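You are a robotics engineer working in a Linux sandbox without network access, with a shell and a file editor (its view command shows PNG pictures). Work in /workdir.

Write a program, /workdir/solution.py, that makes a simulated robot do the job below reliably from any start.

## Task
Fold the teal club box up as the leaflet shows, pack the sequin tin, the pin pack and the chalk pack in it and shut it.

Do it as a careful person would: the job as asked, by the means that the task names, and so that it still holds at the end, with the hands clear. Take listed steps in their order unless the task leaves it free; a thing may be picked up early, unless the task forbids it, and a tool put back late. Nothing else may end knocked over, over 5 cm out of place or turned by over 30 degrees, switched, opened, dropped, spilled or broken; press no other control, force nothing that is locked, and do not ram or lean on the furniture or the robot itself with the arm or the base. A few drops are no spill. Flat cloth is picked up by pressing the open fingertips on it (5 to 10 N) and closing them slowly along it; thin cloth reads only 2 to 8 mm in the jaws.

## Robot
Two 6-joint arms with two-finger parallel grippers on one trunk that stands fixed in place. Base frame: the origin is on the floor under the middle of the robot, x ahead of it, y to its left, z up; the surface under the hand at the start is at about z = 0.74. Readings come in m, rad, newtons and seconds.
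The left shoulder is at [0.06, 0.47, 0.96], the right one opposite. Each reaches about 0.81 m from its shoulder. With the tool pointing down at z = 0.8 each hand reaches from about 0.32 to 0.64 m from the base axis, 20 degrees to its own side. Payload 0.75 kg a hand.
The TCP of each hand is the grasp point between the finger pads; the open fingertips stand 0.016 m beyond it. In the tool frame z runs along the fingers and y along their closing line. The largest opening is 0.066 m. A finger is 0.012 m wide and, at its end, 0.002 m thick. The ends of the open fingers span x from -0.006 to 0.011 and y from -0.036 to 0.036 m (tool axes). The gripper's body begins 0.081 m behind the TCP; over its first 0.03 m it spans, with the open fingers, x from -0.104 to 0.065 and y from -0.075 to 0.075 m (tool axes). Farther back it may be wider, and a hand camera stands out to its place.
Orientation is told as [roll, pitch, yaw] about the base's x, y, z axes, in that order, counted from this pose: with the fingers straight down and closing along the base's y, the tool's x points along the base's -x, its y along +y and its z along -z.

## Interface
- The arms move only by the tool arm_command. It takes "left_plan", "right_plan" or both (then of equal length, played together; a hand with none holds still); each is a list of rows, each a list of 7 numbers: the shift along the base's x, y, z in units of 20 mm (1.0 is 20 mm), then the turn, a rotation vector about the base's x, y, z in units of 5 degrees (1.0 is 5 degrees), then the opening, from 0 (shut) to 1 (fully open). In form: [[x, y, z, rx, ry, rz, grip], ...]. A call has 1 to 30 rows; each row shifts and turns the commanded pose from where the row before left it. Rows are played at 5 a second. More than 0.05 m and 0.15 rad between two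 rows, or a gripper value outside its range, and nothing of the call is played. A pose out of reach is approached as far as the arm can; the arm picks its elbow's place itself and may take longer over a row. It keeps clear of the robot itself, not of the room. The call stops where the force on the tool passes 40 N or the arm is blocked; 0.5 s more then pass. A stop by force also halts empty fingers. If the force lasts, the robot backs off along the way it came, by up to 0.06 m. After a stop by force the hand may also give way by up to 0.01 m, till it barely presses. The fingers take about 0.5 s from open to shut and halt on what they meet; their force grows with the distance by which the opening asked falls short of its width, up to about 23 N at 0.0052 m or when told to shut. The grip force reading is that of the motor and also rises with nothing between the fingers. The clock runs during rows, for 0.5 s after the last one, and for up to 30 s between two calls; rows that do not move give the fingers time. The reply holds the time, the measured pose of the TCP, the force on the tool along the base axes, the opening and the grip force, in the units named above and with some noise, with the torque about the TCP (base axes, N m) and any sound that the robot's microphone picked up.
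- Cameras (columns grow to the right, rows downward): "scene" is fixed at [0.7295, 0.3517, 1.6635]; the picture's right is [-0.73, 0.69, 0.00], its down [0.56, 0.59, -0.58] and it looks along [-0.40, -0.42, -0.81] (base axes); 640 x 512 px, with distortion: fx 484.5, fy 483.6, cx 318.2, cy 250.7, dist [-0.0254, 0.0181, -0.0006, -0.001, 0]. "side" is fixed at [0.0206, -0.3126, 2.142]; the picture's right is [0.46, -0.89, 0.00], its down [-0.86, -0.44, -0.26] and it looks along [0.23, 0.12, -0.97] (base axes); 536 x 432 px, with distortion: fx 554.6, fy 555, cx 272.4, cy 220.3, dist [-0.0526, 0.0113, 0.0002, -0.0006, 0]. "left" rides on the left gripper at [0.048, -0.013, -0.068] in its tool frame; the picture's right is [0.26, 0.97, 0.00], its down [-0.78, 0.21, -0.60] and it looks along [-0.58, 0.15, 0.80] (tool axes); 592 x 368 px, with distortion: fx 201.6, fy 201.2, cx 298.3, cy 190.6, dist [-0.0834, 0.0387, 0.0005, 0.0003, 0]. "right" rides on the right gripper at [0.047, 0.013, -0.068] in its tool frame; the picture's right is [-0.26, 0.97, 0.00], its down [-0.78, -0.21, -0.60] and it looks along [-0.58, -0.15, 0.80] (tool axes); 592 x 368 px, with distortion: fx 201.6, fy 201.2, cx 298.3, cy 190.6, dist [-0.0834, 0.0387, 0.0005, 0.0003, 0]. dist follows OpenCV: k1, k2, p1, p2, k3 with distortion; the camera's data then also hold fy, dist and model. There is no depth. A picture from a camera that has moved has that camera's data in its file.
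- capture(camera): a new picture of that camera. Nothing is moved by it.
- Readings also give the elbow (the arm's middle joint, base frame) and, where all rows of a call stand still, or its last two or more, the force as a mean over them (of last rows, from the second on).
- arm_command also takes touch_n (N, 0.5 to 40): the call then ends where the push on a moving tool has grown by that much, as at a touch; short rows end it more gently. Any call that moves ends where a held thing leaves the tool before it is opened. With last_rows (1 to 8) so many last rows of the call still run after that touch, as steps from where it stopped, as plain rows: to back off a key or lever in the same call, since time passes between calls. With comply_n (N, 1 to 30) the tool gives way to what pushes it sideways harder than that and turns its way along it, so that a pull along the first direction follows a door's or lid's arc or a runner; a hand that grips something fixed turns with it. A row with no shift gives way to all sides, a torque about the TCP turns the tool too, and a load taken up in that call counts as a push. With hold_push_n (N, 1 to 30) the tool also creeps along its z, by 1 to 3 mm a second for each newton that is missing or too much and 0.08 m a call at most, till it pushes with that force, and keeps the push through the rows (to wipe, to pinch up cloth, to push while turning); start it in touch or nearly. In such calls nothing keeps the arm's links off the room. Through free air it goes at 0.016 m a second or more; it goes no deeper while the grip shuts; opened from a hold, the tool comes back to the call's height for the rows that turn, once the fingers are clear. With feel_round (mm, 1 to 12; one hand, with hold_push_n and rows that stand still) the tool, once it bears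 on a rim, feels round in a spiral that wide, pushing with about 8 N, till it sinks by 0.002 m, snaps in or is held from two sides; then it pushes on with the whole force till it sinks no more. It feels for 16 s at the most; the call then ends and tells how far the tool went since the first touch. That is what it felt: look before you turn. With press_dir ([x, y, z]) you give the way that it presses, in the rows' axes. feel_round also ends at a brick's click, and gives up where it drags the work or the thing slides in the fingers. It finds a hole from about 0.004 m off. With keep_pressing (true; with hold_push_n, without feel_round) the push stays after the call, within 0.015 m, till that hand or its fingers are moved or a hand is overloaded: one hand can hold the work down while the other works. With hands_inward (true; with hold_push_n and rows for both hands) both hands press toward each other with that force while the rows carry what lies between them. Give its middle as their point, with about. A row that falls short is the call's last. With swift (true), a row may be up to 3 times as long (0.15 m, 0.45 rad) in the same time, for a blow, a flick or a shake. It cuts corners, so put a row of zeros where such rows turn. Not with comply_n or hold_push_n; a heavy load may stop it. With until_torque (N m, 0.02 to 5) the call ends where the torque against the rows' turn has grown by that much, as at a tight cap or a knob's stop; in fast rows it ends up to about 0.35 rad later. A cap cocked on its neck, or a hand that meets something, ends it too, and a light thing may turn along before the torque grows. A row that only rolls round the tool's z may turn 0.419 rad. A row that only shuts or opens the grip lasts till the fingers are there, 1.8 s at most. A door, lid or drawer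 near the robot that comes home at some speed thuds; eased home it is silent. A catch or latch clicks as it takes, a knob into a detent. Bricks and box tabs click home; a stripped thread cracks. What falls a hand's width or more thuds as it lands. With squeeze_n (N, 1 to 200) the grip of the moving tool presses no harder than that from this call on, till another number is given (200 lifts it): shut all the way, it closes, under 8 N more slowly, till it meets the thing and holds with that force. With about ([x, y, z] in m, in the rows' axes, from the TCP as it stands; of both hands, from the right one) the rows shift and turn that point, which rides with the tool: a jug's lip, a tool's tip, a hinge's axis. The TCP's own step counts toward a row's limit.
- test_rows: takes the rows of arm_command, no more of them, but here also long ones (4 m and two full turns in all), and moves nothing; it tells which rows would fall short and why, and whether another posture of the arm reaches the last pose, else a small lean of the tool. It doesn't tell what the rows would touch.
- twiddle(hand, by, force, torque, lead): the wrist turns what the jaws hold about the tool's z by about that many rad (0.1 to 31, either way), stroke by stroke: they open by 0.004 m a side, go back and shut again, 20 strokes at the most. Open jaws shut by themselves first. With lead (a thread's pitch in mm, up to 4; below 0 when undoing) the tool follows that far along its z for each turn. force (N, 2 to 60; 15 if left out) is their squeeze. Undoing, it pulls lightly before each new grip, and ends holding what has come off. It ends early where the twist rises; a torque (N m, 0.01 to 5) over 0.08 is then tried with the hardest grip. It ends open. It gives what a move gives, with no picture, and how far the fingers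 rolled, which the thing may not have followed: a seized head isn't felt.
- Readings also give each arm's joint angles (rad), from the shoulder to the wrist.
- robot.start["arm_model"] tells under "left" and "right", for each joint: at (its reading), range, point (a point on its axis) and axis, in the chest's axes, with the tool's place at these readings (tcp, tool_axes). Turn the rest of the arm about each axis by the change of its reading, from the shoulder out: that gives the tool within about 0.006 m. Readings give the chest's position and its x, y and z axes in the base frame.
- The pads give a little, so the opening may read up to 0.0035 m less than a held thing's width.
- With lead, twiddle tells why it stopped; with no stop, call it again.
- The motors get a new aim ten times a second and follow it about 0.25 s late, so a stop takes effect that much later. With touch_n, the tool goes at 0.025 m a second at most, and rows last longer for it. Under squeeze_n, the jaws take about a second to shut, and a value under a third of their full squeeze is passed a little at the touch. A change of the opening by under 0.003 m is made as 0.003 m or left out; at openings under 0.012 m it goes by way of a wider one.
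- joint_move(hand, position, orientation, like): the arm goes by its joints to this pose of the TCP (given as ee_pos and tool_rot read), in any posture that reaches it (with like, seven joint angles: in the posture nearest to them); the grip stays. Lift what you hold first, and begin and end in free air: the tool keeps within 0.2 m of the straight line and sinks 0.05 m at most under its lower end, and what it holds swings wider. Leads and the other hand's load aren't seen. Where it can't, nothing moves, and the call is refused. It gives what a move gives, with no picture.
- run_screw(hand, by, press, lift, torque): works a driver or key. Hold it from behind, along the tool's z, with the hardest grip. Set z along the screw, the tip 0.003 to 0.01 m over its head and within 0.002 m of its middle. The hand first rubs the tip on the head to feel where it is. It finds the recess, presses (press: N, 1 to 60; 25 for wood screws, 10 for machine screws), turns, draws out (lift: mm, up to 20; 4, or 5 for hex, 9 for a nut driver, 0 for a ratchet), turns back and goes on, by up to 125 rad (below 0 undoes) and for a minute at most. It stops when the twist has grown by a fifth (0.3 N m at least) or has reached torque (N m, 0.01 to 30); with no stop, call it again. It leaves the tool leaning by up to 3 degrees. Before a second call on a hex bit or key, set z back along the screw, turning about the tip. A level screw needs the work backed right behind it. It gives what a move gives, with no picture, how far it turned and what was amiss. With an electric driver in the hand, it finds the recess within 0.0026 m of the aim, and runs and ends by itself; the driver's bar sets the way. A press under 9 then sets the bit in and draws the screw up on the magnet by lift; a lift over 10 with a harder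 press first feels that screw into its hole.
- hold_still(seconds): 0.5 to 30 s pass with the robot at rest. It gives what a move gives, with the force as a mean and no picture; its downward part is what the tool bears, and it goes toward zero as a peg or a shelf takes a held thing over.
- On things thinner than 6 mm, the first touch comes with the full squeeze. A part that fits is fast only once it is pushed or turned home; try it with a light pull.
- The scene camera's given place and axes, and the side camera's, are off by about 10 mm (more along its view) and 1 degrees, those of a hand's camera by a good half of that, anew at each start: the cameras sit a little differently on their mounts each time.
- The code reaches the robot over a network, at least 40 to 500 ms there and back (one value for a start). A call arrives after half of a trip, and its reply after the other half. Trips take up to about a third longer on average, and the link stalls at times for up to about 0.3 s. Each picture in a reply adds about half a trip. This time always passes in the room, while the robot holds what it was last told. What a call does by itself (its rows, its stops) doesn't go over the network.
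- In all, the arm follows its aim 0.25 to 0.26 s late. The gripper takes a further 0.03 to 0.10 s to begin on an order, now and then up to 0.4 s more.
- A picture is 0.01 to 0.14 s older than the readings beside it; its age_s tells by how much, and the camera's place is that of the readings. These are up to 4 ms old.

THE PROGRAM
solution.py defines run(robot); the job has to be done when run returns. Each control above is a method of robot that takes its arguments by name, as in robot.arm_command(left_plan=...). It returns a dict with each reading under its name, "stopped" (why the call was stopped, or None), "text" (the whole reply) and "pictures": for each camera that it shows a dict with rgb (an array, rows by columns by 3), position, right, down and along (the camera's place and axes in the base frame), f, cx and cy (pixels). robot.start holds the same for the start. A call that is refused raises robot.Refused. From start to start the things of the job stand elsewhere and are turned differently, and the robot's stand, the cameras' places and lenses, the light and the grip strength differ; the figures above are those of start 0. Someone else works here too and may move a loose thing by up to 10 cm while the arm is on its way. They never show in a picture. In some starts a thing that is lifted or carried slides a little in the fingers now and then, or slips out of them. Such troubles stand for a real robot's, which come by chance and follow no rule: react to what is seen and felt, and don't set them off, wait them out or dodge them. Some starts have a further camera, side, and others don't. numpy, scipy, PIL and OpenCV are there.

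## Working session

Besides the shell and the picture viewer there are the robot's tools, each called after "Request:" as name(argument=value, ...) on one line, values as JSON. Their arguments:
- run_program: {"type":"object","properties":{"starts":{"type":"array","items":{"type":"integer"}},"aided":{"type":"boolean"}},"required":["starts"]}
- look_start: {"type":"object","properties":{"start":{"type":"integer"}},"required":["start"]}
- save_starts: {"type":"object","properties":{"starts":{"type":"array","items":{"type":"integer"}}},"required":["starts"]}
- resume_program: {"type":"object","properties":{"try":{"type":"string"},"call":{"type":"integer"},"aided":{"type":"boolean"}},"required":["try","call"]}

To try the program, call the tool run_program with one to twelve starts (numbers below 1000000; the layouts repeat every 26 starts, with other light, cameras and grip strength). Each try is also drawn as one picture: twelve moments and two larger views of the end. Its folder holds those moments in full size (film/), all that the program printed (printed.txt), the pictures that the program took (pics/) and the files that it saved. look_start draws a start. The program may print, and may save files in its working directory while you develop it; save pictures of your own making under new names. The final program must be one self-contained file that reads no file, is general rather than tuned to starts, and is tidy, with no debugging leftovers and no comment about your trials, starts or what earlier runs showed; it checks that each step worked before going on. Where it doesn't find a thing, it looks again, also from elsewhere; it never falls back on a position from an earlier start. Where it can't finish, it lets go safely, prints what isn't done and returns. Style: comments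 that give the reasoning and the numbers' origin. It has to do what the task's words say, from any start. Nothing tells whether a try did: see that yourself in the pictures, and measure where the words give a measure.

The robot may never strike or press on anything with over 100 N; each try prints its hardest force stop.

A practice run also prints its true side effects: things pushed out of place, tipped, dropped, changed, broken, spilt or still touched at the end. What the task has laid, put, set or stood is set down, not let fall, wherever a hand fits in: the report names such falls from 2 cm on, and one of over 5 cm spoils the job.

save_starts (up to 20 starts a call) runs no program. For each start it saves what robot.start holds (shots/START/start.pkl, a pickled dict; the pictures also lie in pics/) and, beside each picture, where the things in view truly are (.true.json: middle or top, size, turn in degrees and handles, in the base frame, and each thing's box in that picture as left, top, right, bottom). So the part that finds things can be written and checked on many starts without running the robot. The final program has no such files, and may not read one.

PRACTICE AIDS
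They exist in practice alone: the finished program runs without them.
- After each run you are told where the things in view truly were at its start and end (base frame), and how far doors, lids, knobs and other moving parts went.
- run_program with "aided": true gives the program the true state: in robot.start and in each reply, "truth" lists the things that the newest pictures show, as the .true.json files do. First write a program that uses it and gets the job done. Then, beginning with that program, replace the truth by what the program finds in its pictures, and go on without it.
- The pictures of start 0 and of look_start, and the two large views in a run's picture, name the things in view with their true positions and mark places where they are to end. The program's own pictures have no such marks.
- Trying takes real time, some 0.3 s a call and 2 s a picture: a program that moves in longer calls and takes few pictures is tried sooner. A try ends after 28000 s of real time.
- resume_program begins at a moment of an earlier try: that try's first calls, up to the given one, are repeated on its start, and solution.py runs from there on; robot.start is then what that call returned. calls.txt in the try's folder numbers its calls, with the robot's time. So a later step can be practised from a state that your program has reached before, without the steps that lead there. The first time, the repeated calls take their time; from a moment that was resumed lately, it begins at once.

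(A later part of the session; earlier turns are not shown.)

```bash
cd /workdir/dev; cat a_kin.py b_rig.py c_box.py
```

```text
from contextlib import suppress
from functools import cached_property
from itertools import product

import cv2
import numpy as np
from scipy.ndimage import map_coordinates
from scipy.optimize import least_squares
from scipy.spatial import ConvexHull
from scipy.spatial.distance import cdist
from scipy.spatial.transform import Rotation

rad, deg, norm = np.radians, np.degrees, np.linalg.norm
MM = 1e-3
UP, ZERO = np.array([0., 0., 1.]), np.zeros(3)
TABLE = 0.74


def vec(*values):
    return np.array(values, float)


def unit(v):
    return v / (norm(v, axis=-1, keepdims=True) + 1e-12)


def spin(rotation_vector):
    return Rotation.from_rotvec(rotation_vector).as_matrix()


def turn_between(first, second):
    """The rotation vector, in base axes, that takes the first orientation to the second."""
    return Rotation.from_matrix(second @ np.swapaxes(first, -1, -2)).as_rotvec()


def about(axis, angle):
    """Rotation matrices about the coordinate axis 0, 1 or 2, for an array of angles."""
    i, j = (axis + 1) % 3, (axis + 2) % 3
    matrix = np.zeros(np.shape(angle) + (3, 3))
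    matrix[..., axis, axis] = 1
    matrix[..., i, i] = matrix[..., j, j] = np.cos(angle)
    matrix[..., j, i] = np.sin(angle)
    matrix[..., i, j] = -np.sin(angle)
    return matrix


def steps(first, last, step):
    """Evenly spaced values from first to last, both included, at most step apart."""
    return np.linspace(first, last, int(np.ceil(np.abs(np.subtract(last, first)).max() / step - 1e-9)) + 1)


def tool_axes(pointing, closing):
    """Tool orientation with the fingers along pointing and the jaws' line nearest to closing."""
    z = unit(pointing)
    y = unit(closing - z * (z @ closing))
    return np.column_stack([np.cross(y, z), y, z])


def level(azimuth):
    return vec(np.cos(rad(azimuth)), np.sin(rad(azimuth)), 0)


def leaning(heading, tilt):
    """The direction that is tilt degrees off straight down, toward the level direction heading."""
    return unit(heading * vec(1, 1, 0)) * np.sin(rad(tilt)) - UP * np.cos(rad(tilt))


# ---------------------------------------------------------------- the arms

# Link lengths and joint ranges as robot.start["arm_model"] gives them.
UPPER_ARM, ELBOW_OFFSET, FOREARM, TOOL = np.hypot(.3, .06), np.arctan2(.06, .3), .3, .1997
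JOINT_LOW = vec(-3.054, -1.815, .035, -3.054, -1.833, -3.054)
JOINT_HIGH = vec(3.054, 1.2217, 3.107, 3.054, 2.199, 3.054)
FLANGE = np.array([[0, 0, 1.], [0, 1, 0], [-1, 0, 0]])
DOWN = np.diag([-1., 1, -1])
FULL_OPENING = .0659
FINGERTIP = vec(.0025, 0, .016)
TIP_HALF = vec(.0066, .0023)
# A finger's corners at its tip and 36 mm behind it, from the tip of its pad.
FINGER_CORNERS = np.array([[x, y, z] for xs, ys, z in (((-6.6, 6.6), (0, 2), 0), ((-17.5, 12.5), (0, 16), -36))
                           for x in xs for y in ys]) * MM

# The servos: stiffness (N m / rad), the band in which friction holds a joint (rad),
# and the sag for each N m of the arm's own weight (rad).
STIFFNESS = vec(74, 220, 245, 62, 88, 12)
DEAD_BAND = rad([.22, .15, .33, .12, .1, .33])
LOAD_BAND = rad([0, .09, 0, 0, 0, 0])
SAG = rad([0, .14, .15, .6, .5, 0])

# The gripper as balls (x, y, z, radius; mm, tool axes). A finger's y counts from its pad.
FINGER_BALLS = np.array([[2, 2, 11, 4], [2, 4, 0, 7], [1, 8, -18, 11], [-9, 13, -40, 13], [12, 13, -40, 13],
                         [-13, 15, -60, 16], [16, 15, -58, 17]]) * MM
BODY_BALLS = np.array([[-2, y, -88, 21] for y in (-58, -29, 0, 29, 58)]
                      + [[-5, 0, -117, 31], [0, 0, -160, 32], [0, 0, -200, 30], [53, 0, -84, 22],
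                         [-50, 0, -123, 15], [-87, -9, -116, 29], [-87, 9, -116, 29]]) * MM
LINK_SHARES = np.linspace(.15, 1, 7)[:, None]
BALL_RADII = np.r_[FINGER_BALLS[:, 3], FINGER_BALLS[:, 3], BODY_BALLS[:, 3], [.03] * 7, [.04] * 7]
FINGERS, TIPS = np.arange(len(BALL_RADII)) < 2 * len(FINGER_BALLS), BALL_RADII < .012


class Chain:
    """Kinematics of one arm. The left arm is the right one's mirror image. All work on arrays of poses."""

    def __init__(self, name):
        self.name = name
        self.mirror = vec(1, -1 if name == 'left' else 1, 1)
        self.shoulder = vec(.06, -.47, .96) * self.mirror

    def links(self, q):
        """Elbow, wrist, TCP and tool axes for the joint angles q."""
        q = np.moveaxis(np.asarray(q), -1, 0)
        waist = about(2, q[0])
        elbow = (waist @ about(1, q[1] + ELBOW_OFFSET))[..., 2] * UPPER_ARM
        axes = waist @ about(1, q[1] + q[2] - np.pi / 2)
        wrist = elbow + axes[..., 0] * FOREARM
        axes = axes @ about(0, q[3]) @ about(1, q[4]) @ about(0, q[5]) @ FLANGE
        places = [p * self.mirror + self.shoulder for p in (elbow, wrist, wrist + axes[..., 2] * TOOL)]
        return *places, axes * np.outer(self.mirror, self.mirror)

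    def pose(self, q):
        return self.links(q)[2:]

    def point(self, q, on_tool=FINGERTIP):
        place, axes = self.pose(q)
        return place + (axes @ np.asarray(on_tool)[..., None])[..., 0]

    def solve(self, place, axes):
        """Joint angles with the elbow up and the wrist bent down; a pose beyond reach gives a straight elbow."""
        axes = axes * np.outer(self.mirror, self.mirror)
        x, y, z = np.moveaxis((place - self.shoulder) * self.mirror - axes[..., 2] * TOOL, -1, 0)
        span = np.clip(np.sqrt(x * x + y * y + z * z), .02, UPPER_ARM + FOREARM - 1e-9)
        q0 = np.arctan2(y, x)
        q1 = (np.arctan2(np.hypot(x, y), z) - ELBOW_OFFSET
              - np.arccos((UPPER_ARM ** 2 + span ** 2 - FOREARM ** 2) / (2 * UPPER_ARM * span)))
        q2 = ELBOW_OFFSET + np.arccos((span ** 2 - UPPER_ARM ** 2 - FOREARM ** 2) / (2 * UPPER_ARM * FOREARM))
        m = np.swapaxes(about(2, q0) @ about(1, q1 + q2 - np.pi / 2), -1, -2) @ axes @ FLANGE.T
        return np.stack([q0, q1, q2, np.arctan2(m[..., 1, 0], -m[..., 2, 0]), np.arccos(np.clip(m[..., 0, 0], -1, 1)),
                         np.arctan2(m[..., 0, 1], m[..., 0, 2])], -1)

    def torques(self, q, force, on_tool=FINGERTIP):
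        """Joint torques with which a point of the tool pushes with that force."""
        here = self.point(q, on_tool)
        return np.stack([np.sum((self.point(q + nudge, on_tool) - here) * force, -1) / 1e-6
                         for nudge in np.eye(6) * 1e-6], -1)

    def weight(self, q):
        """The torques that the arm's own weight puts on the joints; its three links have 0.8, 0.7 and 0.9 kg."""
        def energy(angles):
            elbow, wrist, _, axes = self.links(angles)
            return 9.81 * ((.8 * .7 + .7 * .45) * elbow + (.7 * .55 + .9) * wrist + .9 * .11 * axes[..., 2])[..., 2]
        return np.stack([(energy(q) - energy(q + nudge)) / 1e-6 for nudge in np.eye(6) * 1e-6], -1)

    def balls(self, q, opening):
        """Centres of the balls that stand for the arm, in the order of BALL_RADII."""
        elbow, wrist, place, axes = (a[..., None, :] if a.ndim == np.ndim(q) else a for a in self.links(q))
        finger = FINGER_BALLS[:, :3] + np.asarray(opening)[..., None, None] * vec(0, .5, 0)
        hand = [place + part @ np.swapaxes(axes, -1, -2) for part in (finger, finger * vec(1, -1, 1), BODY_BALLS[:, :3])]
        return np.concatenate(hand + [wrist + LINK_SHARES * (elbow - wrist),
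                                      elbow + LINK_SHARES * (self.shoulder - elbow)], -2)


def joint_room(q):
    """The least room (rad) to a joint's limit, to the straight elbow or to the straight wrist, where control is poor."""
    low = np.maximum(JOINT_LOW, [-9, -9, ELBOW_OFFSET + .17, -2.2, .15, -9])
    high = np.minimum(JOINT_HIGH, [9, 9, 9, 2.2, 9, 9])
    return np.minimum(q - low, high - q).min(-1)


class Trouble(Exception):
    """A step could not be done; the text tells which."""


class Path:
    """What one arm does row by row: its true joint angles, the torques it exerts there, and the jaws' opening."""

    def __init__(self, q, opening, torque=0.):
        self.q = np.atleast_2d(q)
        self.opening = np.broadcast_to(opening, len(self.q))
        self.torque = np.broadcast_to(torque, self.q.shape)

    def __len__(self):
        return len(self.q)

    def __add__(self, other):
        return Path(np.r_[self.q, other.q], np.r_[self.opening, other.opening], np.r_[self.torque, other.torque])

    def __getitem__(self, rows):
        return Path(self.q[rows], self.opening[rows], self.torque[rows])

    def held(self, rows):
        """The same with its last row kept up for so many more."""
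        return self[np.minimum(np.arange(len(self) + rows), len(self) - 1)]


def pad(finger, opening):
    """The tip of the finger on the tool's +y (1) or -y side (-1), or the point between the tips (0)."""
    return FINGERTIP + np.multiply.outer(np.multiply(finger, opening), vec(0, .5, 0))


def camera_axes(picture):
    """A camera's right, down and along, made exactly square again after their rounding."""
    left, _, right = np.linalg.svd(np.column_stack([picture['right'], picture['down'], picture['along']]))
    return left @ right


class Arm(Chain):
    """One arm with what is known of its errors. Its q is the true posture; its aim is in the readings' terms."""

    def __init__(self, name, reading):
        super().__init__(name)
        self.zero = np.zeros(6)       # true joint angles less the readings
        self.mount = np.zeros(6)      # the hand camera's true place and turn less the given ones, in tool axes
        self.read(reading)
        picture = reading['pictures'][name]
        self.camera = (vec(*picture['position']) - self.read_place) @ self.read_axes, self.read_axes.T @ camera_axes(picture)
        self.load = None              # points on what the jaws carry, in tool axes
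        self.aim = self.read_place, DOWN
        self.aim_doubt = vec(1, 0)    # how much of the next miss is put down to the aim's place and to its turn
        self.goal = Path(self.q, FULL_OPENING)
        self.heading = np.zeros(6)    # the way each joint last went, against its friction
        self.trim = np.zeros(6)

    def read(self, reading):
        self.read_place = vec(*reading[self.name + '_ee_pos'])
        self.read_axes = Rotation.from_euler('xyz', reading[self.name + '_tool_rot']).as_matrix() @ DOWN
        self.opening = reading[self.name + '_opening']
        self.force = vec(*reading[self.name + '_force'])

    @property
    def q(self):
        return self.solve(self.read_place, self.read_axes) + self.zero

    def postures(self, points, axes, opening, finger=0):
        """Joint angles at which a fingertip has its lowest corner at the points."""
        corner = np.abs(axes[..., 2, :2]) @ TIP_HALF[:, None] * UP
        return self.solve(points + corner - (axes @ pad(finger, opening)[..., None])[..., 0], axes)

    def trace(self, points, axes, opening, force=ZERO, finger=0):
        """The path on which a fingertip passes the points and pushes with that force."""
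        points = np.atleast_2d(points)
        q = self.postures(points, np.broadcast_to(axes, (len(points), 3, 3)), opening, finger)
        return Path(q, opening, self.torques(q, force, pad(finger, opening)))

    def tip(self, finger=0):
        """Where a fingertip's lowest corner is now."""
        return self.point(self.q, pad(finger, self.opening)) - np.abs(self.pose(self.q)[1][2, :2]) @ TIP_HALF * UP

    def rows(self, path):
        """The rows of arm_command for a path. Each joint is aimed past its goal by its sag, its friction and the
        twist that the wanted torque takes."""
        aims = []
        for q, change, torque, weight in zip(path.q, np.diff(np.r_[self.goal.q, path.q], axis=0), path.torque,
                                             self.weight(path.q)):
            # In a joint that stands still the friction fades, and the lead against it would turn into a push.
            fading = .3 if torque.any() and np.abs(change).max() < 1e-5 else 1
            self.heading = np.clip(self.heading * fading + change / rad(.08), -1, 1)
            aims.append(q + torque / STIFFNESS + self.heading * (DEAD_BAND + LOAD_BAND * np.abs(weight)) - SAG * weight)
        places, axes = self.pose(aims - self.zero + self.trim)
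        places, axes = np.r_[[self.aim[0]], places], np.r_[[self.aim[1]], axes]
        self.aim, self.goal = (places[-1], axes[-1]), path[-1:]
        return np.c_[np.diff(places, axis=0) / .02, deg(turn_between(axes[:-1], axes[1:])) / 5,
                     np.clip(path.opening / FULL_OPENING, 0, 1) * (self.load is None)]

    def learn_aim(self):
        """The true aim is not told at the start or after a stop. A miss in free air shows how far off ours is."""
        (place, axes), (goal, goal_axes) = self.pose(self.q), self.pose(self.goal.q[-1])
        self.aim = (self.aim[0] + self.aim_doubt[0] * (place - goal),
                    spin(self.aim_doubt[1] * turn_between(goal_axes, axes)) @ self.aim[1])
        self.aim_doubt = np.maximum(self.aim_doubt / (1 + self.aim_doubt), .08)


class Rig:
    """Both arms."""
    clicks = 0      # as many as the microphone has heard

    def __init__(self, robot):
        self.robot = robot
        self.reply = robot.start
        self.arms = {name: Arm(name, robot.start) for name in ('left', 'right')}

    def other(self, arm):
        return self.arms['left' if arm.name == 'right' else 'right']

    def take(self, reply):
        self.reply = reply
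        self.clicks += sum(line.count('click') for line in reply['text'].splitlines() if line.startswith('heard'))
        for arm in self.arms.values():
            arm.read(reply)

    def command(self, plans, **options):
        """Sends the arms' rows and tells whether all of them were played."""
        try:
            self.take(self.robot.arm_command(**{arm.name + '_plan': rows for arm, rows in plans.items()}, **options))
        except self.robot.Refused:
            log('REFUSED', sys.exc_info()[1])
            return False
        stopped(self)
        return not self.reply['stopped'] and 'out of reach' not in self.reply['text']

    def play(self, paths):
        """Plays the arms' paths together and tells whether they ran to their end."""
        length = max(map(len, paths.values()))
        plans = {arm: arm.rows(path.held(length - len(path))) for arm, path in paths.items()}
        # A row may go 0.05 m and 0.15 rad, which is 2.5 and 1.72 in its units; longer ones are split.
        parts = np.ceil(np.max([np.maximum(norm(p[:, :3], axis=1) / 2.45, norm(p[:, 3:6], axis=1) / 1.68)
                                for p in plans.values()] + [np.ones(length)], axis=0)).astype(int)
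        plans = {arm: np.repeat(np.c_[p[:, :6] / parts[:, None], p[:, 6]], parts, axis=0) for arm, p in plans.items()}
        for first in range(0, parts.sum(), 30):
            if not self.command({arm: plan[first:first + 30].tolist() for arm, plan in plans.items()}):
                for arm in self.arms.values():
                    arm.aim, arm.aim_doubt = (arm.read_place, arm.read_axes), vec(1, 1)
                    arm.goal = Path(arm.q, arm.goal.opening)
                return False
        return True

    def jaws(self, arm, opening, **options):
        """Opens or shuts the jaws with the arm at rest."""
        row = [0] * 6 + [min(opening / FULL_OPENING, 1)]
        self.command({arm: [row, row]}, **options)
        arm.goal = Path(arm.goal.q, opening, arm.goal.torque)

    def settle(self, arm, within=.6 * MM, tries=3):
        """Brings an arm that is in free air onto its goal."""
        for _ in range(tries):
            miss = arm.goal.q[-1] - arm.q
            if norm(arm.point(arm.goal.q[-1]) - arm.point(arm.q)) < within:
                break
            # A joint that has to turn back must cross its dead band first.
            back = (np.abs(miss) > rad(.06)) & (miss * arm.heading < 0)
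            arm.heading = np.where(back, np.sign(miss), arm.heading)
            arm.trim = arm.trim + np.where(back, -.3, .8) * miss
            self.play({arm: arm.goal})


def swing(first, last, opening, pace=1.):
    """The path straight through joint space; at pace 1 a row turns no joint by more than 0.09 rad, the wrist's roll by
    0.14 rad."""
    rows = np.ceil((np.abs(last - first) / vec(.08, .08, .09, .14, .12, .14)).max() / pace) + 1
    share = np.arange(1, rows + 1)[:, None] / rows
    return Path(first + (last - first) * share, opening)


# ---------------------------------------------------------------- the box

CARD = 3 * MM


def mirrored(outline):
    return [(-x, y) for x, y in outline[::-1]]


def symmetric(half):
    return half + mirrored(half)


# The flat blank in mm, measured from pictures: x to its right, y toward the lid, the origin in the base's middle.
# Each panel has its parent, a point on its crease, the direction away from the crease, and its outline.
PANELS = {
    'base': (None, (0, 0), (0, 1), symmetric([(86.5, -81.6), (86.5, 81.6)])),
    'front': ('base', (0, -81.6), (0, -1), symmetric([(85, -129.6), (85, -81.6)])),
    'top': ('front', (0, -129.6), (0, -1), symmetric([(83, -136.4), (83, -129.6)])),
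    'inner': ('top', (0, -136.4), (0, -1), symmetric([(30, -182.5), (32, -185), (63, -185), (65, -182.5),
                                                      (81.5, -182.5), (81.5, -136.4)])),
    'back': ('base', (0, 81.6), (0, 1), symmetric([(85, 81.6), (85, 129.6)])),
    'lid': ('back', (0, 129.6), (0, 1), symmetric([(82, 129.6), (82, 282.5)])),
    'flap': ('lid', (0, 282.5), (0, 1), symmetric([(77, 282.5), (65, 322)])),
    'right side': ('base', (86.5, 0), (1, 0), [(86.5, -78.3), (134.5, -78.3), (134.5, 78.3), (86.5, 78.3)]),
    'right front ear': ('right side', (88.5, -78.3), (0, -1),
                        [(88.5, -78.3), (88.5, -137), (122.5, -137), (133, -118), (133, -78.3)]),
    'right back ear': ('right side', (88.5, 78.3), (0, 1),
                       [(88.5, 78.3), (133, 78.3), (133, 113), (122.5, 132), (88.5, 132)]),
    'right wing': ('lid', (82, 0), (1, 0),
                   [(82, 132.5), (91, 140), (101, 150), (112, 162), (121, 177), (121, 261), (82, 276.5)]),
}
PANELS.update({name.replace('right', 'left'): (parent.replace('right', 'left'), (-crease[0], crease[1]),
                                               (-away[0], away[1]), mirrored(outline))
               for name, (parent, crease, away, outline) in PANELS.items() if 'right' in name})
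OUTLINES = {name: np.array(panel[3]) * MM for name, panel in PANELS.items()}
RANGES = {name: (-64, 124) if 'ear' in name else (0, 108 if name == 'inner' else 96) for name in PANELS}
HULLS = {name: (sides[:, :2], -sides[:, 2]) for name, outline in OUTLINES.items() for sides in [ConvexHull(outline).equations]}


class Box:
    """Where the box is (x, y of the base's middle, yaw in degrees) and how far each crease is folded (degrees)."""

    def __init__(self, state):
        self.state = {name: 0. for name in PANELS} | state
        self.axes = about(2, rad(self.state['yaw']))
        self.middle = vec(self.state['x'], self.state['y'], TABLE + CARD / 2)
        self.pose = vec(*self.middle[:2], self.state['yaw'])
        self.frames = {'base': (self.axes, self.middle)}

    def changed(self, changes):
        return Box(self.state | changes)

    def change_to(self, pose):
        change = pose - self.pose
        return vec(*change[:2], (change[2] + 180) % 360 - 180)

    def frame(self, name):
        """Rotation and shift that take a panel from its place in the flat blank to the base frame."""
        if name not in self.frames:
            parent, crease, away, _ = PANELS[name]
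            axes, shift = self.frame(parent)
            fold = about(1, -away[0] * rad(self.state[name])) if away[0] else about(0, away[1] * rad(self.state[name]))
            crease = vec(*crease, 0) * MM
            self.frames[name] = axes @ fold, shift + axes @ (crease - fold @ crease)
        return self.frames[name]

    @cached_property
    def stacks(self):
        """All panels' rotations and all their shifts."""
        return [np.array(stack) for stack in zip(*map(self.frame, PANELS))]

    def at(self, name, x, y, z=0):
        """The point of a panel at x, y of the flat blank, z off the card's middle toward its inner face (mm)."""
        axes, shift = self.frame(name)
        return shift + axes @ vec(x, y, z) * MM

    def away(self, name):
        return self.frame(name)[0] @ vec(*PANELS[name][2], 0)

    def inward(self, name):
        return self.frame(name)[0][:, 2]

    def corners(self, name):
        axes, shift = self.frame(name)
        return OUTLINES[name] @ axes[:, :2].T + shift

    def solids(self):
        return [np.r_[self.corners(name) + self.inward(name) * CARD / 2, self.corners(name) - self.inward(name) * CARD / 2]
                for name in PANELS]

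    def depth(self, eye, points):
        """Where the rays from the eye first meet the card, as a share of their way to the points."""
        least = np.full(len(points), np.inf)
        for name, (normals, limits) in HULLS.items():
            axes, shift = self.frame(name)
            start, rays = (eye - shift) @ axes, (points - eye) @ axes
            for face in CARD / 2, -CARD / 2:
                share = (face - start[2]) / (rays[:, 2] + 1e-12)
                inside = ((start[:2] + rays[:, :2] * share[:, None]) @ normals.T < limits).all(1)
                least = np.where(inside & (share > 0), np.minimum(least, share), least)
        return least

    @cached_property
    def top(self):
        return max(self.corners(name)[:, 2].max() for name in PANELS) + CARD / 2

    def distance(self, points, names=PANELS):
        """Distance from the points to the nearest panel, each taken as the rectangle round it."""
        least = np.inf
        for name in names:
            axes, shift = self.frame(name)
            local = (points - shift) @ axes
            inside = np.clip(local, [*OUTLINES[name].min(0), -CARD / 2], [*OUTLINES[name].max(0), CARD / 2])
            least = np.minimum(least, norm(local - inside, axis=-1))
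        return least


# The things to pack, in the task's order, with their length, width and height in mm.
SIZES = {'sequin tin': (50, 50, 20), 'pin pack': (62, 42, 20), 'chalk pack': (70, 36, 19)}


class Item:
    """One of the things to pack, lying flat at a pose (x, y, yaw in degrees) on a floor of that height."""

    def __init__(self, name, pose, floor=TABLE):
        self.name, self.pose, self.floor = name, vec(*pose), floor
        self.size = vec(*SIZES[name]) * MM
        self.round = self.size[0] == self.size[1]
        self.axes = about(2, rad(pose[2]))
        self.middle = vec(*pose[:2], floor + self.size[2] / 2)

    def corners(self):
        """Points round its lower rim, then the same round its upper rim."""
        ring = [level(angle)[:2] for angle in range(0, 360, 15)] if self.round else [(1, 1), (-1, 1), (-1, -1), (1, -1)]
        return np.array([(x, y, z) for z in (-1, 1) for x, y in ring]) * self.size / 2 @ self.axes.T + self.middle

    def distance(self, points):
        x, y, z = np.moveaxis(np.abs((points - self.middle) @ self.axes), -1, 0)
        local = np.stack([np.hypot(x, y), 0 * y, z] if self.round else [x, y, z], -1)
        return norm(np.maximum(local - self.size / 2, 0), axis=-1)

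    def offset(self, other):
        """How far another pose of it is from this one, at its worst corner."""
        turn = 0 if self.round else (other.pose[2] - self.pose[2] + 90) % 180 - 90
        return norm(other.middle - self.middle) + abs(rad(turn)) * self.size[0] / 2
```

```bash
cd /workdir/dev; cat d_see.py
```

```text
# ---------------------------------------------------------------- seeing

# Pictures are laid flat on a map of the table top: rows along x, columns along y.
CELL, MAP_CORNER, MAP_SHAPE = .002, vec(.05, -.76), (400, 700)
MAP_POINTS = np.dstack([np.moveaxis(np.indices(MAP_SHAPE), 0, -1) * CELL + MAP_CORNER, np.full(MAP_SHAPE, TABLE)])
TEAL = .15      # (green - red) / (green + red) is about 0.4 on the card, lit or shaded, and below 0 on the wood
LINE = 20       # by so much at least a cut rim is redder than the card beside it
WOOD = vec(1.18, 1, .74)    # the table's red, green and blue to an average camera; the colour limits hold for that one


class View:
    """A picture and where it was taken from."""

    def __init__(self, picture, arms, carrier=None):
        self.focus, self.centre = vec(picture['f'], picture.get('fy', picture['f'])), vec(picture['cx'], picture['cy'])
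        self.lens = vec(*picture.get('dist', [0] * 5))
        self.place, self.axes, self.carrier = vec(*picture['position']), camera_axes(picture), carrier
        if carrier:
            tool = self.axes @ carrier.camera[1].T
            self.reading = carrier.solve(self.place - tool @ carrier.camera[0], tool)
            self.correct(carrier.zero, carrier.mount)
        self.rgb = self.balanced(cv2.GaussianBlur(np.float32(picture['rgb']), (0, 0), .6))
        red, green, blue = np.moveaxis(self.rgb, -1, 0)
        self.redness, self.teal = red - green, (green - red) / (green + red + 20)
        self.hsv, self.free = cv2.cvtColor(self.rgb, cv2.COLOR_RGB2HSV), self.past(arms)
        # 1 on the card, -1 on wood (yellowish, or burnt out), and 0 on whatever else may be hiding the card.
        wood = ((red - blue) / (red + blue + 20) > .13) | (red > 200)
        self.evidence = np.float32(np.where(self.teal > TEAL, 1, -1. * wood * self.free))
        # A cut rim is a thin brown line with teal on both sides.
        disc = cv2.getStructuringElement(cv2.MORPH_ELLIPSE, (9, 9))
        self.lines = cv2.morphologyEx(red, cv2.MORPH_TOPHAT, disc) * (cv2.morphologyEx(self.teal, cv2.MORPH_CLOSE, disc) > TEAL)

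    def balanced(self, rgb):
        """The picture without the camera's colour cast, as measured on the table. Burnt-out parts stay as they are."""
        spots = self.pixels(MAP_POINTS[100:270:4, 80:560:4].reshape(-1, 3)).T[::-1]
        colours = np.array([map_coordinates(layer, spots, order=0) for layer in np.moveaxis(rgb, -1, 0)]).T
        wood = colours[(colours[:, 0] > colours[:, 2] * 1.1) & (colours[:, 1] > 70) & (colours.max(1) < 245)]
        if len(wood) < 200:
            return rgb
        gains = np.float32(WOOD / np.median(wood / wood[:, 1:2], axis=0))
        return np.where(rgb.max(-1, keepdims=True) < 250, np.minimum(rgb * gains, 255), rgb)

    def ignore(self, corners):
        """Leaves out the part of the picture that a thing with these corners covers."""
        if ((corners - self.place) @ self.axes[:, 2]).min() > .01:
            cover = cv2.fillConvexPoly(np.zeros_like(self.free), cv2.convexHull(np.int32(self.pixels(corners))), 1)
            for layer in self.free, self.evidence, self.lines:
                layer[cv2.dilate(cover, np.ones((5, 5))) > 0] = 0

    def correct(self, zero, mount):
        """Places a hand's camera by these errors of the joint readings and of its mount."""
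        place, axes = self.carrier.pose(self.reading + zero)
        self.place = place + axes @ (self.carrier.camera[0] + mount[:3])
        self.axes = axes @ spin(mount[3:]) @ self.carrier.camera[1]

    def pixels(self, points):
        """Column and row of the points; what is behind the camera or far outside its view lands off the picture."""
        local = (points - self.place) @ self.axes
        x, y = np.moveaxis(local[..., :2] / np.maximum(local[..., 2:], 1e-6), -1, 0)
        k1, k2, p1, p2, k3 = self.lens
        r2 = np.minimum(x * x + y * y, 2 * np.sum((self.centre / self.focus) ** 2))
        scale = 1 + r2 * (k1 + r2 * (k2 + r2 * k3)) + 2 * np.clip(p1 * y + p2 * x, -.01, .01)
        return np.clip(np.stack([x * scale + p2 * r2, y * scale + p1 * r2], -1) * self.focus + self.centre, -9e3, 9e3)

    def past(self, arms):
        """Which pixels look past the arms. The balls are widened, since they don't cover every corner."""
        height, width = self.teal.shape
        grid = np.float32(np.indices((height // 4, width // 4))[::-1].reshape(2, -1).T * 4 + 1.5)
        matrix = np.r_[np.c_[np.diag(self.focus), self.centre], [[0, 0, 1]]]
        rays = unit(np.c_[cv2.undistortPoints(grid[:, None], matrix, self.lens)[:, 0], np.ones(len(grid))]) @ self.axes.T
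        hidden = np.zeros(len(grid), bool)
        for arm in arms:
            own = arm is self.carrier
            balls, radii = arm.balls(arm.q, arm.opening) - self.place, BALL_RADII + (.003 if own else .02)
            counts = FINGERS if own else norm(balls, axis=1) > radii
            hidden |= (rays @ balls[counts].T > np.sqrt(np.maximum(np.sum(balls ** 2, 1) - radii ** 2, 0))[counts]).any(1)
        return cv2.resize(np.uint8(~hidden).reshape(height // 4, -1), (width, height), interpolation=cv2.INTER_NEAREST)

    def resolves(self, points):
        """Which points of the table are seen closely enough to tell an item: 10 mm make 3 pixels or more on them."""
        rays = points - self.place
        return self.focus[0] * -rays[..., 2] / np.sum(rays ** 2, -1) > 300

    def shows(self, points, box):
        """Whether all the points are seen, closely and past everything that is known of."""
        return (map_coordinates(self.free, self.pixels(points).T[::-1], order=0).all() and self.resolves(points).all()
                and box.depth(self.place, points).min() > 1)

    @cached_property
    def wooden(self):
        return cv2.inRange(self.hsv, (22, .17, 60), (55, .6, 256)) > 0

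    @cached_property
    def flat_evidence(self):
        return self.laid_flat(self.evidence)

    def laid_flat(self, layer, height=0.):
        return cv2.remap(np.float32(layer), np.float32(self.pixels(MAP_POINTS + UP * height)), None, cv2.INTER_LINEAR)

    def shadow(self, solids, shrink=1):
        """The part of the map that the solids (each a set of corners) cover as seen from here."""
        cover = np.zeros(np.array(MAP_SHAPE) // shrink, np.uint8)
        for corners in solids:
            rays = corners - self.place
            spots = self.place[:2] + rays[:, :2] * (self.place[2] - TABLE) / np.maximum(-rays[:, 2:], .02)
            cells = ((spots - MAP_CORNER) / CELL - (shrink - 1) / 2) / shrink
            cv2.fillConvexPoly(cover, cv2.convexHull(np.int32(cells[:, ::-1] * 16)), 1, shift=4)
        return cover


def locate(views, box, yaws):
    """The box turned to one of the yaws and shifted to where its outline best covers the teal in the pictures."""
    shrink, reach, best = 3, 50, (-np.inf, box)
    maps = [np.pad(cv2.blur(view.flat_evidence, (3, 3))[1::shrink, 1::shrink], reach) for view in views]
    for yaw in yaws:
        turned = box.changed({'yaw': yaw})
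        fits = sum(cv2.matchTemplate(flat, np.float32(view.shadow(turned.solids(), shrink)), cv2.TM_CCORR)
                   for view, flat in zip(views, maps))
        if fits.max() > best[0]:
            x, y = box.pose[:2] + (np.array(np.unravel_index(fits.argmax(), fits.shape)) - reach) * CELL * shrink
            best = fits.max(), turned.changed({'x': x, 'y': y})
    return best[1]


def rim_samples():
    """Points every 5 mm round each panel: place, outward direction, whether the rim is cut there, and the panel's number."""
    for number, (name, outline) in enumerate(OUTLINES.items()):
        creases = [panel[1:3] for other, panel in PANELS.items() if name in (other, panel[0]) and other != 'base']
        for first, last in zip(outline, np.roll(outline, -1, 0)):
            count = int(norm(last - first) / .005)
            for share in (np.arange(count) + .5) / count:
                point, along = first + (last - first) * share, unit(last - first)
                cut = all(abs((point / MM - spot) @ away) > 3 for spot, away in creases)
                yield *point, 0, along[1], -along[0], 0, cut, number


RIMS = np.array(list(rim_samples()))
RIM_PANELS = RIMS[:, 7].astype(int)


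class Edges:
    """Points on the box's rims that a view shows, each with the direction across the rim in the picture.
    Those of the outline have the table behind them; the others are cut rims in front of another panel."""

    def __init__(self, view, box):
        self.view, self.panels, self.local = view, RIM_PANELS, RIMS[:, :3]
        axes = box.stacks[0][RIM_PANELS]
        points, out, normal = self.points(box), (axes @ RIMS[:, 3:6, None])[..., 0], axes[..., 2]
        rays = unit(points - view.place)
        across = unit(np.cross(np.cross(out, normal), rays))
        across *= np.where(np.sum(across * out, 1) > 0, 1, -1)[:, None]
        face, facing = np.sign(np.sum(across * normal, 1)) * CARD / 2, -np.sum(rays * out, 1) * RIMS[:, 6]
        near, far, within = box.depth(view.place, np.concatenate(
            [points + normal * face[:, None] + across * gap * MM for gap in (.6, 5, -6)])).reshape(3, -1)
        self.outline = np.isinf(near) & np.isinf(far)
        # The teal ends short of the outline where a brown cut face is turned to the camera.
        self.local = self.local + UP * (face * self.outline * np.where(facing > 0, -1, 1))[:, None]
        points = self.points(box)
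        self.pixels = view.pixels(points)
        self.millimetre = view.pixels(points + across * MM) - self.pixels
        self.across = unit(self.millimetre)
        free = map_coordinates(view.free, self.pixels.T[::-1], order=0) > 0
        self.keep(free & (within < 9) & (self.outline | (facing > .4) & (np.minimum(near, far) > 1.02) & (far < 9)))

    def points(self, box):
        axes, shifts = (stack[self.panels] for stack in box.stacks)
        return (axes @ self.local[..., None])[..., 0] + shifts

    def keep(self, which):
        for field in 'panels', 'local', 'outline', 'pixels', 'millimetre', 'across':
            setattr(self, field, getattr(self, field)[which])

    def profiles(self, layer, offsets):
        spots = self.pixels[:, None] + self.across[:, None] * offsets[:, None]
        return map_coordinates(layer, np.moveaxis(spots, -1, 0)[::-1], order=1, cval=np.nan)

    def snap(self, reach):
        """Moves each point onto the picture's edge within so many pixels and drops those that find none."""
        offsets = np.arange(-reach - 2, reach + 2.1, .5)
        teal, red, lines = (self.profiles(layer, offsets) for layer in (self.view.teal, self.view.redness, self.view.lines))
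        step = (red[:, 6:-2] - red[:, 2:-6]) / (np.ptp(red, axis=1)[:, None] + 10) * (teal[:, :-8] > TEAL) * (teal[:, 8:] < .03)
        strength = np.nan_to_num(np.where(self.outline[:, None], step / .2, lines[:, 4:-4] / LINE))
        strength *= np.exp(-.5 * (offsets[4:-4] / reach) ** 2)
        first = strength.argmax(1)
        weights = np.where(self.outline[:, None], np.diff(red), lines[:, 1:] + lines[:, :-1])
        weights = np.take_along_axis(np.nan_to_num(weights), first[:, None] + np.arange(1, 7), 1) ** 2 + 1e-9
        self.pixels = self.pixels + self.across * (offsets[first] + weights @ np.arange(.75, 3.5, .5) / weights.sum(1))[:, None]
        self.sought = self.panels
        self.keep(strength.max(1) > 1)
        return self

    def contradicted(self):
        """For each point of the outline, whether there is teal 6 mm outside it, or wood inside it for more than a rim's width."""
        outside, inside, deeper = (map_coordinates(self.view.evidence, (self.pixels + self.millimetre * gap).T[::-1], order=0)
                                   for gap in (6, -6, -12))
        return ((outside > 0) | (inside < 0) & (deeper < 0))[self.outline]

    def misses(self, box):
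        return np.sum((self.view.pixels(self.points(box)) - self.pixels) * self.across, 1)


def adjusted(misses, first, doubt, tolerance, usual=None):
    """The values that best do away with the misses (pixels), none too far from the usual by the measure of its doubt.
    A miss of more than the tolerance counts less and less."""
    usual, values = first if usual is None else usual, np.array(first, float)
    for _ in range(4):
        miss = misses(values)
        slopes = np.column_stack([(misses(values + nudge) - miss) * 1e3 for nudge in np.diag(doubt) * 1e-3])
        # Neighbouring points share their errors, so each counts as if it were good to 1.5 pixels only.
        weighted = slopes.T / (1 + (miss / tolerance) ** 2) / 1.5 ** 2
        values -= doubt * np.linalg.solve(weighted @ slopes + np.eye(len(doubt)), weighted @ miss + (values - usual) / doubt)
    return values


# The readings' errors (standard deviations): the six joints, then the place and the turn of the hand's camera.
ARM_DOUBT = np.r_[rad([.9, .4, .4, 2.6, 2, 2.6]), [.004] * 3, [rad(.5)] * 3]
POSE, POSE_DOUBT = ('x', 'y', 'yaw'), vec(.03, .03, 8)


def calibrate(views, box):
    """Finds both arms' errors and the flat blank's pose from many pictures of its outline."""
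    arms, matches = list({view.carrier: 0 for view in views}), []

    def misses(values, matches):
        blank = box.changed(dict(zip(POSE, values)))
        for edges in matches:
            edges.view.correct(*values[3:].reshape(-1, 2, 6)[arms.index(edges.view.carrier)])
        return np.concatenate([edges.misses(blank) for edges in matches])

    usual, doubt = np.r_[box.pose, np.zeros(12 * len(arms))], np.r_[POSE_DOUBT, np.tile(ARM_DOUBT, len(arms))]
    for view in views:
        # Each picture is first matched on its own, so that no wrong match can lead the others astray.
        values = np.r_[locate([view], box, box.pose[2] + steps(-12, 12, 3)).pose, usual[3:]]
        for reach in 16, 10, 6, 3:
            edges = Edges(view, box.changed(dict(zip(POSE, values)))).snap(reach)
            values = adjusted(lambda values: misses(values, [edges]), values, doubt, reach / 4, usual)
        close = np.sum(np.abs(misses(values, [edges])) < .7)
        log('view', view.carrier.name, len(edges.sought), len(edges.panels), close)
        if close > max(40, len(edges.sought) * .5):
            matches.append(edges)
    values = usual
    for tolerance in 8, 2:
        values = adjusted(lambda values: misses(values, matches), values, doubt, tolerance, usual)
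    for reach in 4, 2.5:
        for view in views:
            view.correct(*values[3:].reshape(-1, 2, 6)[arms.index(view.carrier)])
        matches = [Edges(view, box.changed(dict(zip(POSE, values)))).snap(reach) for view in views]
        values = adjusted(lambda values: misses(values, matches), values, doubt, reach / 4, usual)
    good = [edges.view.carrier for edges in matches if np.sum(np.abs(misses(values, [edges])) < 1) > max(40, len(edges.sought) * .5)]
    log('calibrated', [(len(e.sought), int(np.sum(np.abs(misses(values, [e])) < 1))) for e in matches], np.median(np.abs(misses(values, matches))))
    if min(map(good.count, arms)) < 5:
        return None
    for arm, (zero, mount) in zip(arms, values[3:].reshape(-1, 2, 6)):
        arm.goal, arm.zero, arm.mount = Path(arm.goal.q + zero - arm.zero, arm.goal.opening), zero, mount
    return box.changed(dict(zip(POSE, values)))


def agreement(views, box):
    """How well the box explains the pictures: the teal that it covers less the wood, in map cells, and the brown lines
    under its cut rims."""
    total = 0
    for view in views:
        edges = Edges(view, box)
        edges.keep(~edges.outline)
        lines = np.nan_to_num(edges.profiles(view.lines, vec(-1, 0, 1))).max(1)
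        total += cv2.mean(view.flat_evidence * view.shadow(box.solids()))[0] * np.prod(MAP_SHAPE) + 12 * np.sum(np.minimum(lines / LINE / 2, 1) - .4)
    return total


def refined(views, box, creases, reaches):
    """The box with its pose and those creases matched to the pictures' edges, and for each panel the number of points
    that should be seen and of those that are."""
    keys = [*POSE, *creases]
    values = usual = vec(*(box.state[key] for key in keys))
    doubt = np.r_[POSE_DOUBT, [5.] * len(creases)]

    def misses(values):
        trial = box.changed(dict(zip(keys, values)))
        return np.concatenate([edges.misses(trial) for edges in matches])

    for reach in reaches:
        matches = [Edges(view, box).snap(reach) for view in views]
        values = adjusted(misses, values, doubt, reach / 3, usual)
        box = box.changed(dict(zip(keys, values)))
    sought, found = (np.concatenate([getattr(edges, field) for edges in matches]) for field in ('sought', 'panels'))
    return box, *(np.bincount(panels, minlength=len(PANELS)) for panels in (sought, found[np.abs(misses(values)) < 1.5]))


SPRUNG = {'front': 52, 'top': 52, 'inner': 54}      # the rolled front wall, where its tabs have not held it
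# Creases in a row make up for one another's errors, so they are also tried together.
TOGETHER = {'inner': [{'front': front, 'top': share, 'inner': share} for front, share in product(range(0, 91, 10), repeat=2)],
            'lid': [{'back': back, 'lid': lid} for back, lid in product(range(0, 91, 10), repeat=2)]}


def recognise(views, box, outcomes, turn=12):
    """Finds the box anew, and tells which share of its rims is where it should be. The outcomes are the crease angles that
    the last work may have left. Every angle is tried for those creases and for any whose panel doesn't match; the others
    are only refined, or left lying flat."""
    def merit(changes):
        # A panel that is seen edge-on hides well in front of other card, so an unlikely angle needs strong evidence.
        offs = vec(*(min(abs(angle - guess.state[crease]) for guess in guesses) for crease, angle in changes.items()))
        return agreement(views, box.changed(changes)) - np.sum(np.minimum(offs, 20) + 3 * np.maximum(offs - 25, 0))

    guesses = [box] + [box.changed(outcome) for outcome in outcomes if outcome]
    box = max((locate(views, guess, box.pose[2] + steps(-turn, turn, 3)) for guess in guesses),
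              key=lambda guess: agreement(views, guess))
    loose = set().union(*outcomes)
    for attempt in range(3):
        box, *_ = refined(views, box, [], (6, 4))
        for crease, trials in TOGETHER.items():
            if crease in loose and (attempt or crease == 'lid'):
                box = box.changed(max([{name: box.state[name] for name in trials[0]}, *trials], key=merit))
        for crease in sorted(loose, key=list(PANELS).index):
            box = box.changed(max([{crease: angle} for angle in (box.state[crease], *steps(*RANGES[crease], 4))], key=merit))
        box, sought, found = refined(views, box, [name for name in PANELS if box.state[name]], (5, 3, 2.5))
        box = box.changed({name: np.clip(box.state[name], *RANGES[name]) * (abs(box.state[name]) > 3) for name in PANELS})
        poor = [name for name, lacking in zip(PANELS, found < sought * .6 - 5) if lacking]
        loose = {name for panel in poor for name in (panel, PANELS[panel][0])} - {'base', None}
        log('fit', found.sum(), sought.sum(), {n: (f, s) for n, f, s in zip(PANELS, found.tolist(), sought.tolist()) if n in poor})
        if not loose:
            break
    return box, found.sum() / max(sought.sum(), 100)


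def possible_outcomes(expected, earlier):
    """What a piece of work may have left: the expected angles, the earlier ones, or one of its known mishaps."""
    outcomes = [expected, {crease: earlier.state[crease] for crease in expected}]
    if 'inner' in expected:
        outcomes.append(expected | SPRUNG)
    if min(expected.values(), default=0) < 0:
        # The ears of a side wall that has gone a little too far are left bent well outward.
        outcomes.append({crease: -40 if angle < 0 else angle for crease, angle in expected.items()})
    return outcomes


# Each item's top has a white label in a coloured frame. Measured from pictures: the sizes of both (mm), the frame's
# range of hue (degrees, counted on past 360), and its least saturation as a multiple of the wood's.
LOOKS = {'sequin tin': ((35, 26), (30, 13), (240, 318), .38), 'pin pack': ((62, 42), (53, 21), (35, 66), 1.38),
         'chalk pack': ((70, 36), (59, 20), (318, 376), .38)}
REACHABLE = (MAP_POINTS[..., 0] < .66) & (MAP_POINTS[..., 1] < .56)


def square(half, cell):
    """The x, y of a square grid's points."""
    return np.moveaxis(np.mgrid[-half:half + 1, -half:half + 1], 0, -1) * cell


def pattern(name, yaw, cell):
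    """Weights that sum to 1 over an item's coloured frame and to -0.5 both over its label and round it."""
    frame, label = (vec(*size) * MM for size in LOOKS[name][:2])
    local = np.abs(square(round(.048 / cell), cell) @ about(2, rad(yaw))[:2, :2])
    wide, frame, label = (np.clip((size / 2 - local).min(-1) / cell + .5, 0, 1) for size in (frame + .016, frame, label))
    return np.float32(sum(weight * part / part.sum() for weight, part in ((1, frame - label), (-.5, label), (-.5, wide - frame))))


def best_match(name, coloured, points, yaws, where=1):
    """How well, where and how turned an item's pattern best fits a map of its colour, which was taken at the points."""
    fits = np.array([cv2.filter2D(coloured, -1, pattern(name, yaw, norm(points[0, 1] - points[0, 0]))) * where for yaw in yaws])
    turn, row, column = np.unravel_index(fits.argmax(), fits.shape)
    return fits.max(), (*points[row, column, :2], yaws[turn])


def spot(view, name, box):
    """How well the best match for an item in a picture fits (1 at most), and the item there."""
    (low, high), pale = LOOKS[name][2:]
    hue, saturation, brightness = np.moveaxis(view.hsv, -1, 0)
    wood = np.median(np.r_[saturation[view.wooden], [.4] * 2000])
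    coloured = np.float32(((hue - low) % 360 < high - low) & (saturation > pale * wood) & (brightness > 75))
    height = SIZES[name][2] * MM
    flat = view.laid_flat(coloured, height)
    if flat.sum() < 30:
        return 0, None
    _, (x, y, yaw) = best_match(name, flat, MAP_POINTS, steps(0, 165, 15), REACHABLE & view.resolves(MAP_POINTS))
    floor = TABLE + CARD * (box.distance(vec(x, y, TABLE + CARD)) < .002)
    points = np.dstack([square(60, MM) + (x, y), np.full((121, 121), floor + height)])
    flat = cv2.remap(coloured, np.float32(view.pixels(points)), None, cv2.INTER_LINEAR)
    fit, pose = best_match(name, flat, points, yaw + steps(-14, 14, 1), np.abs(square(60, 1)).max(-1) < 12)
    return fit, Item(name, pose, floor)
```

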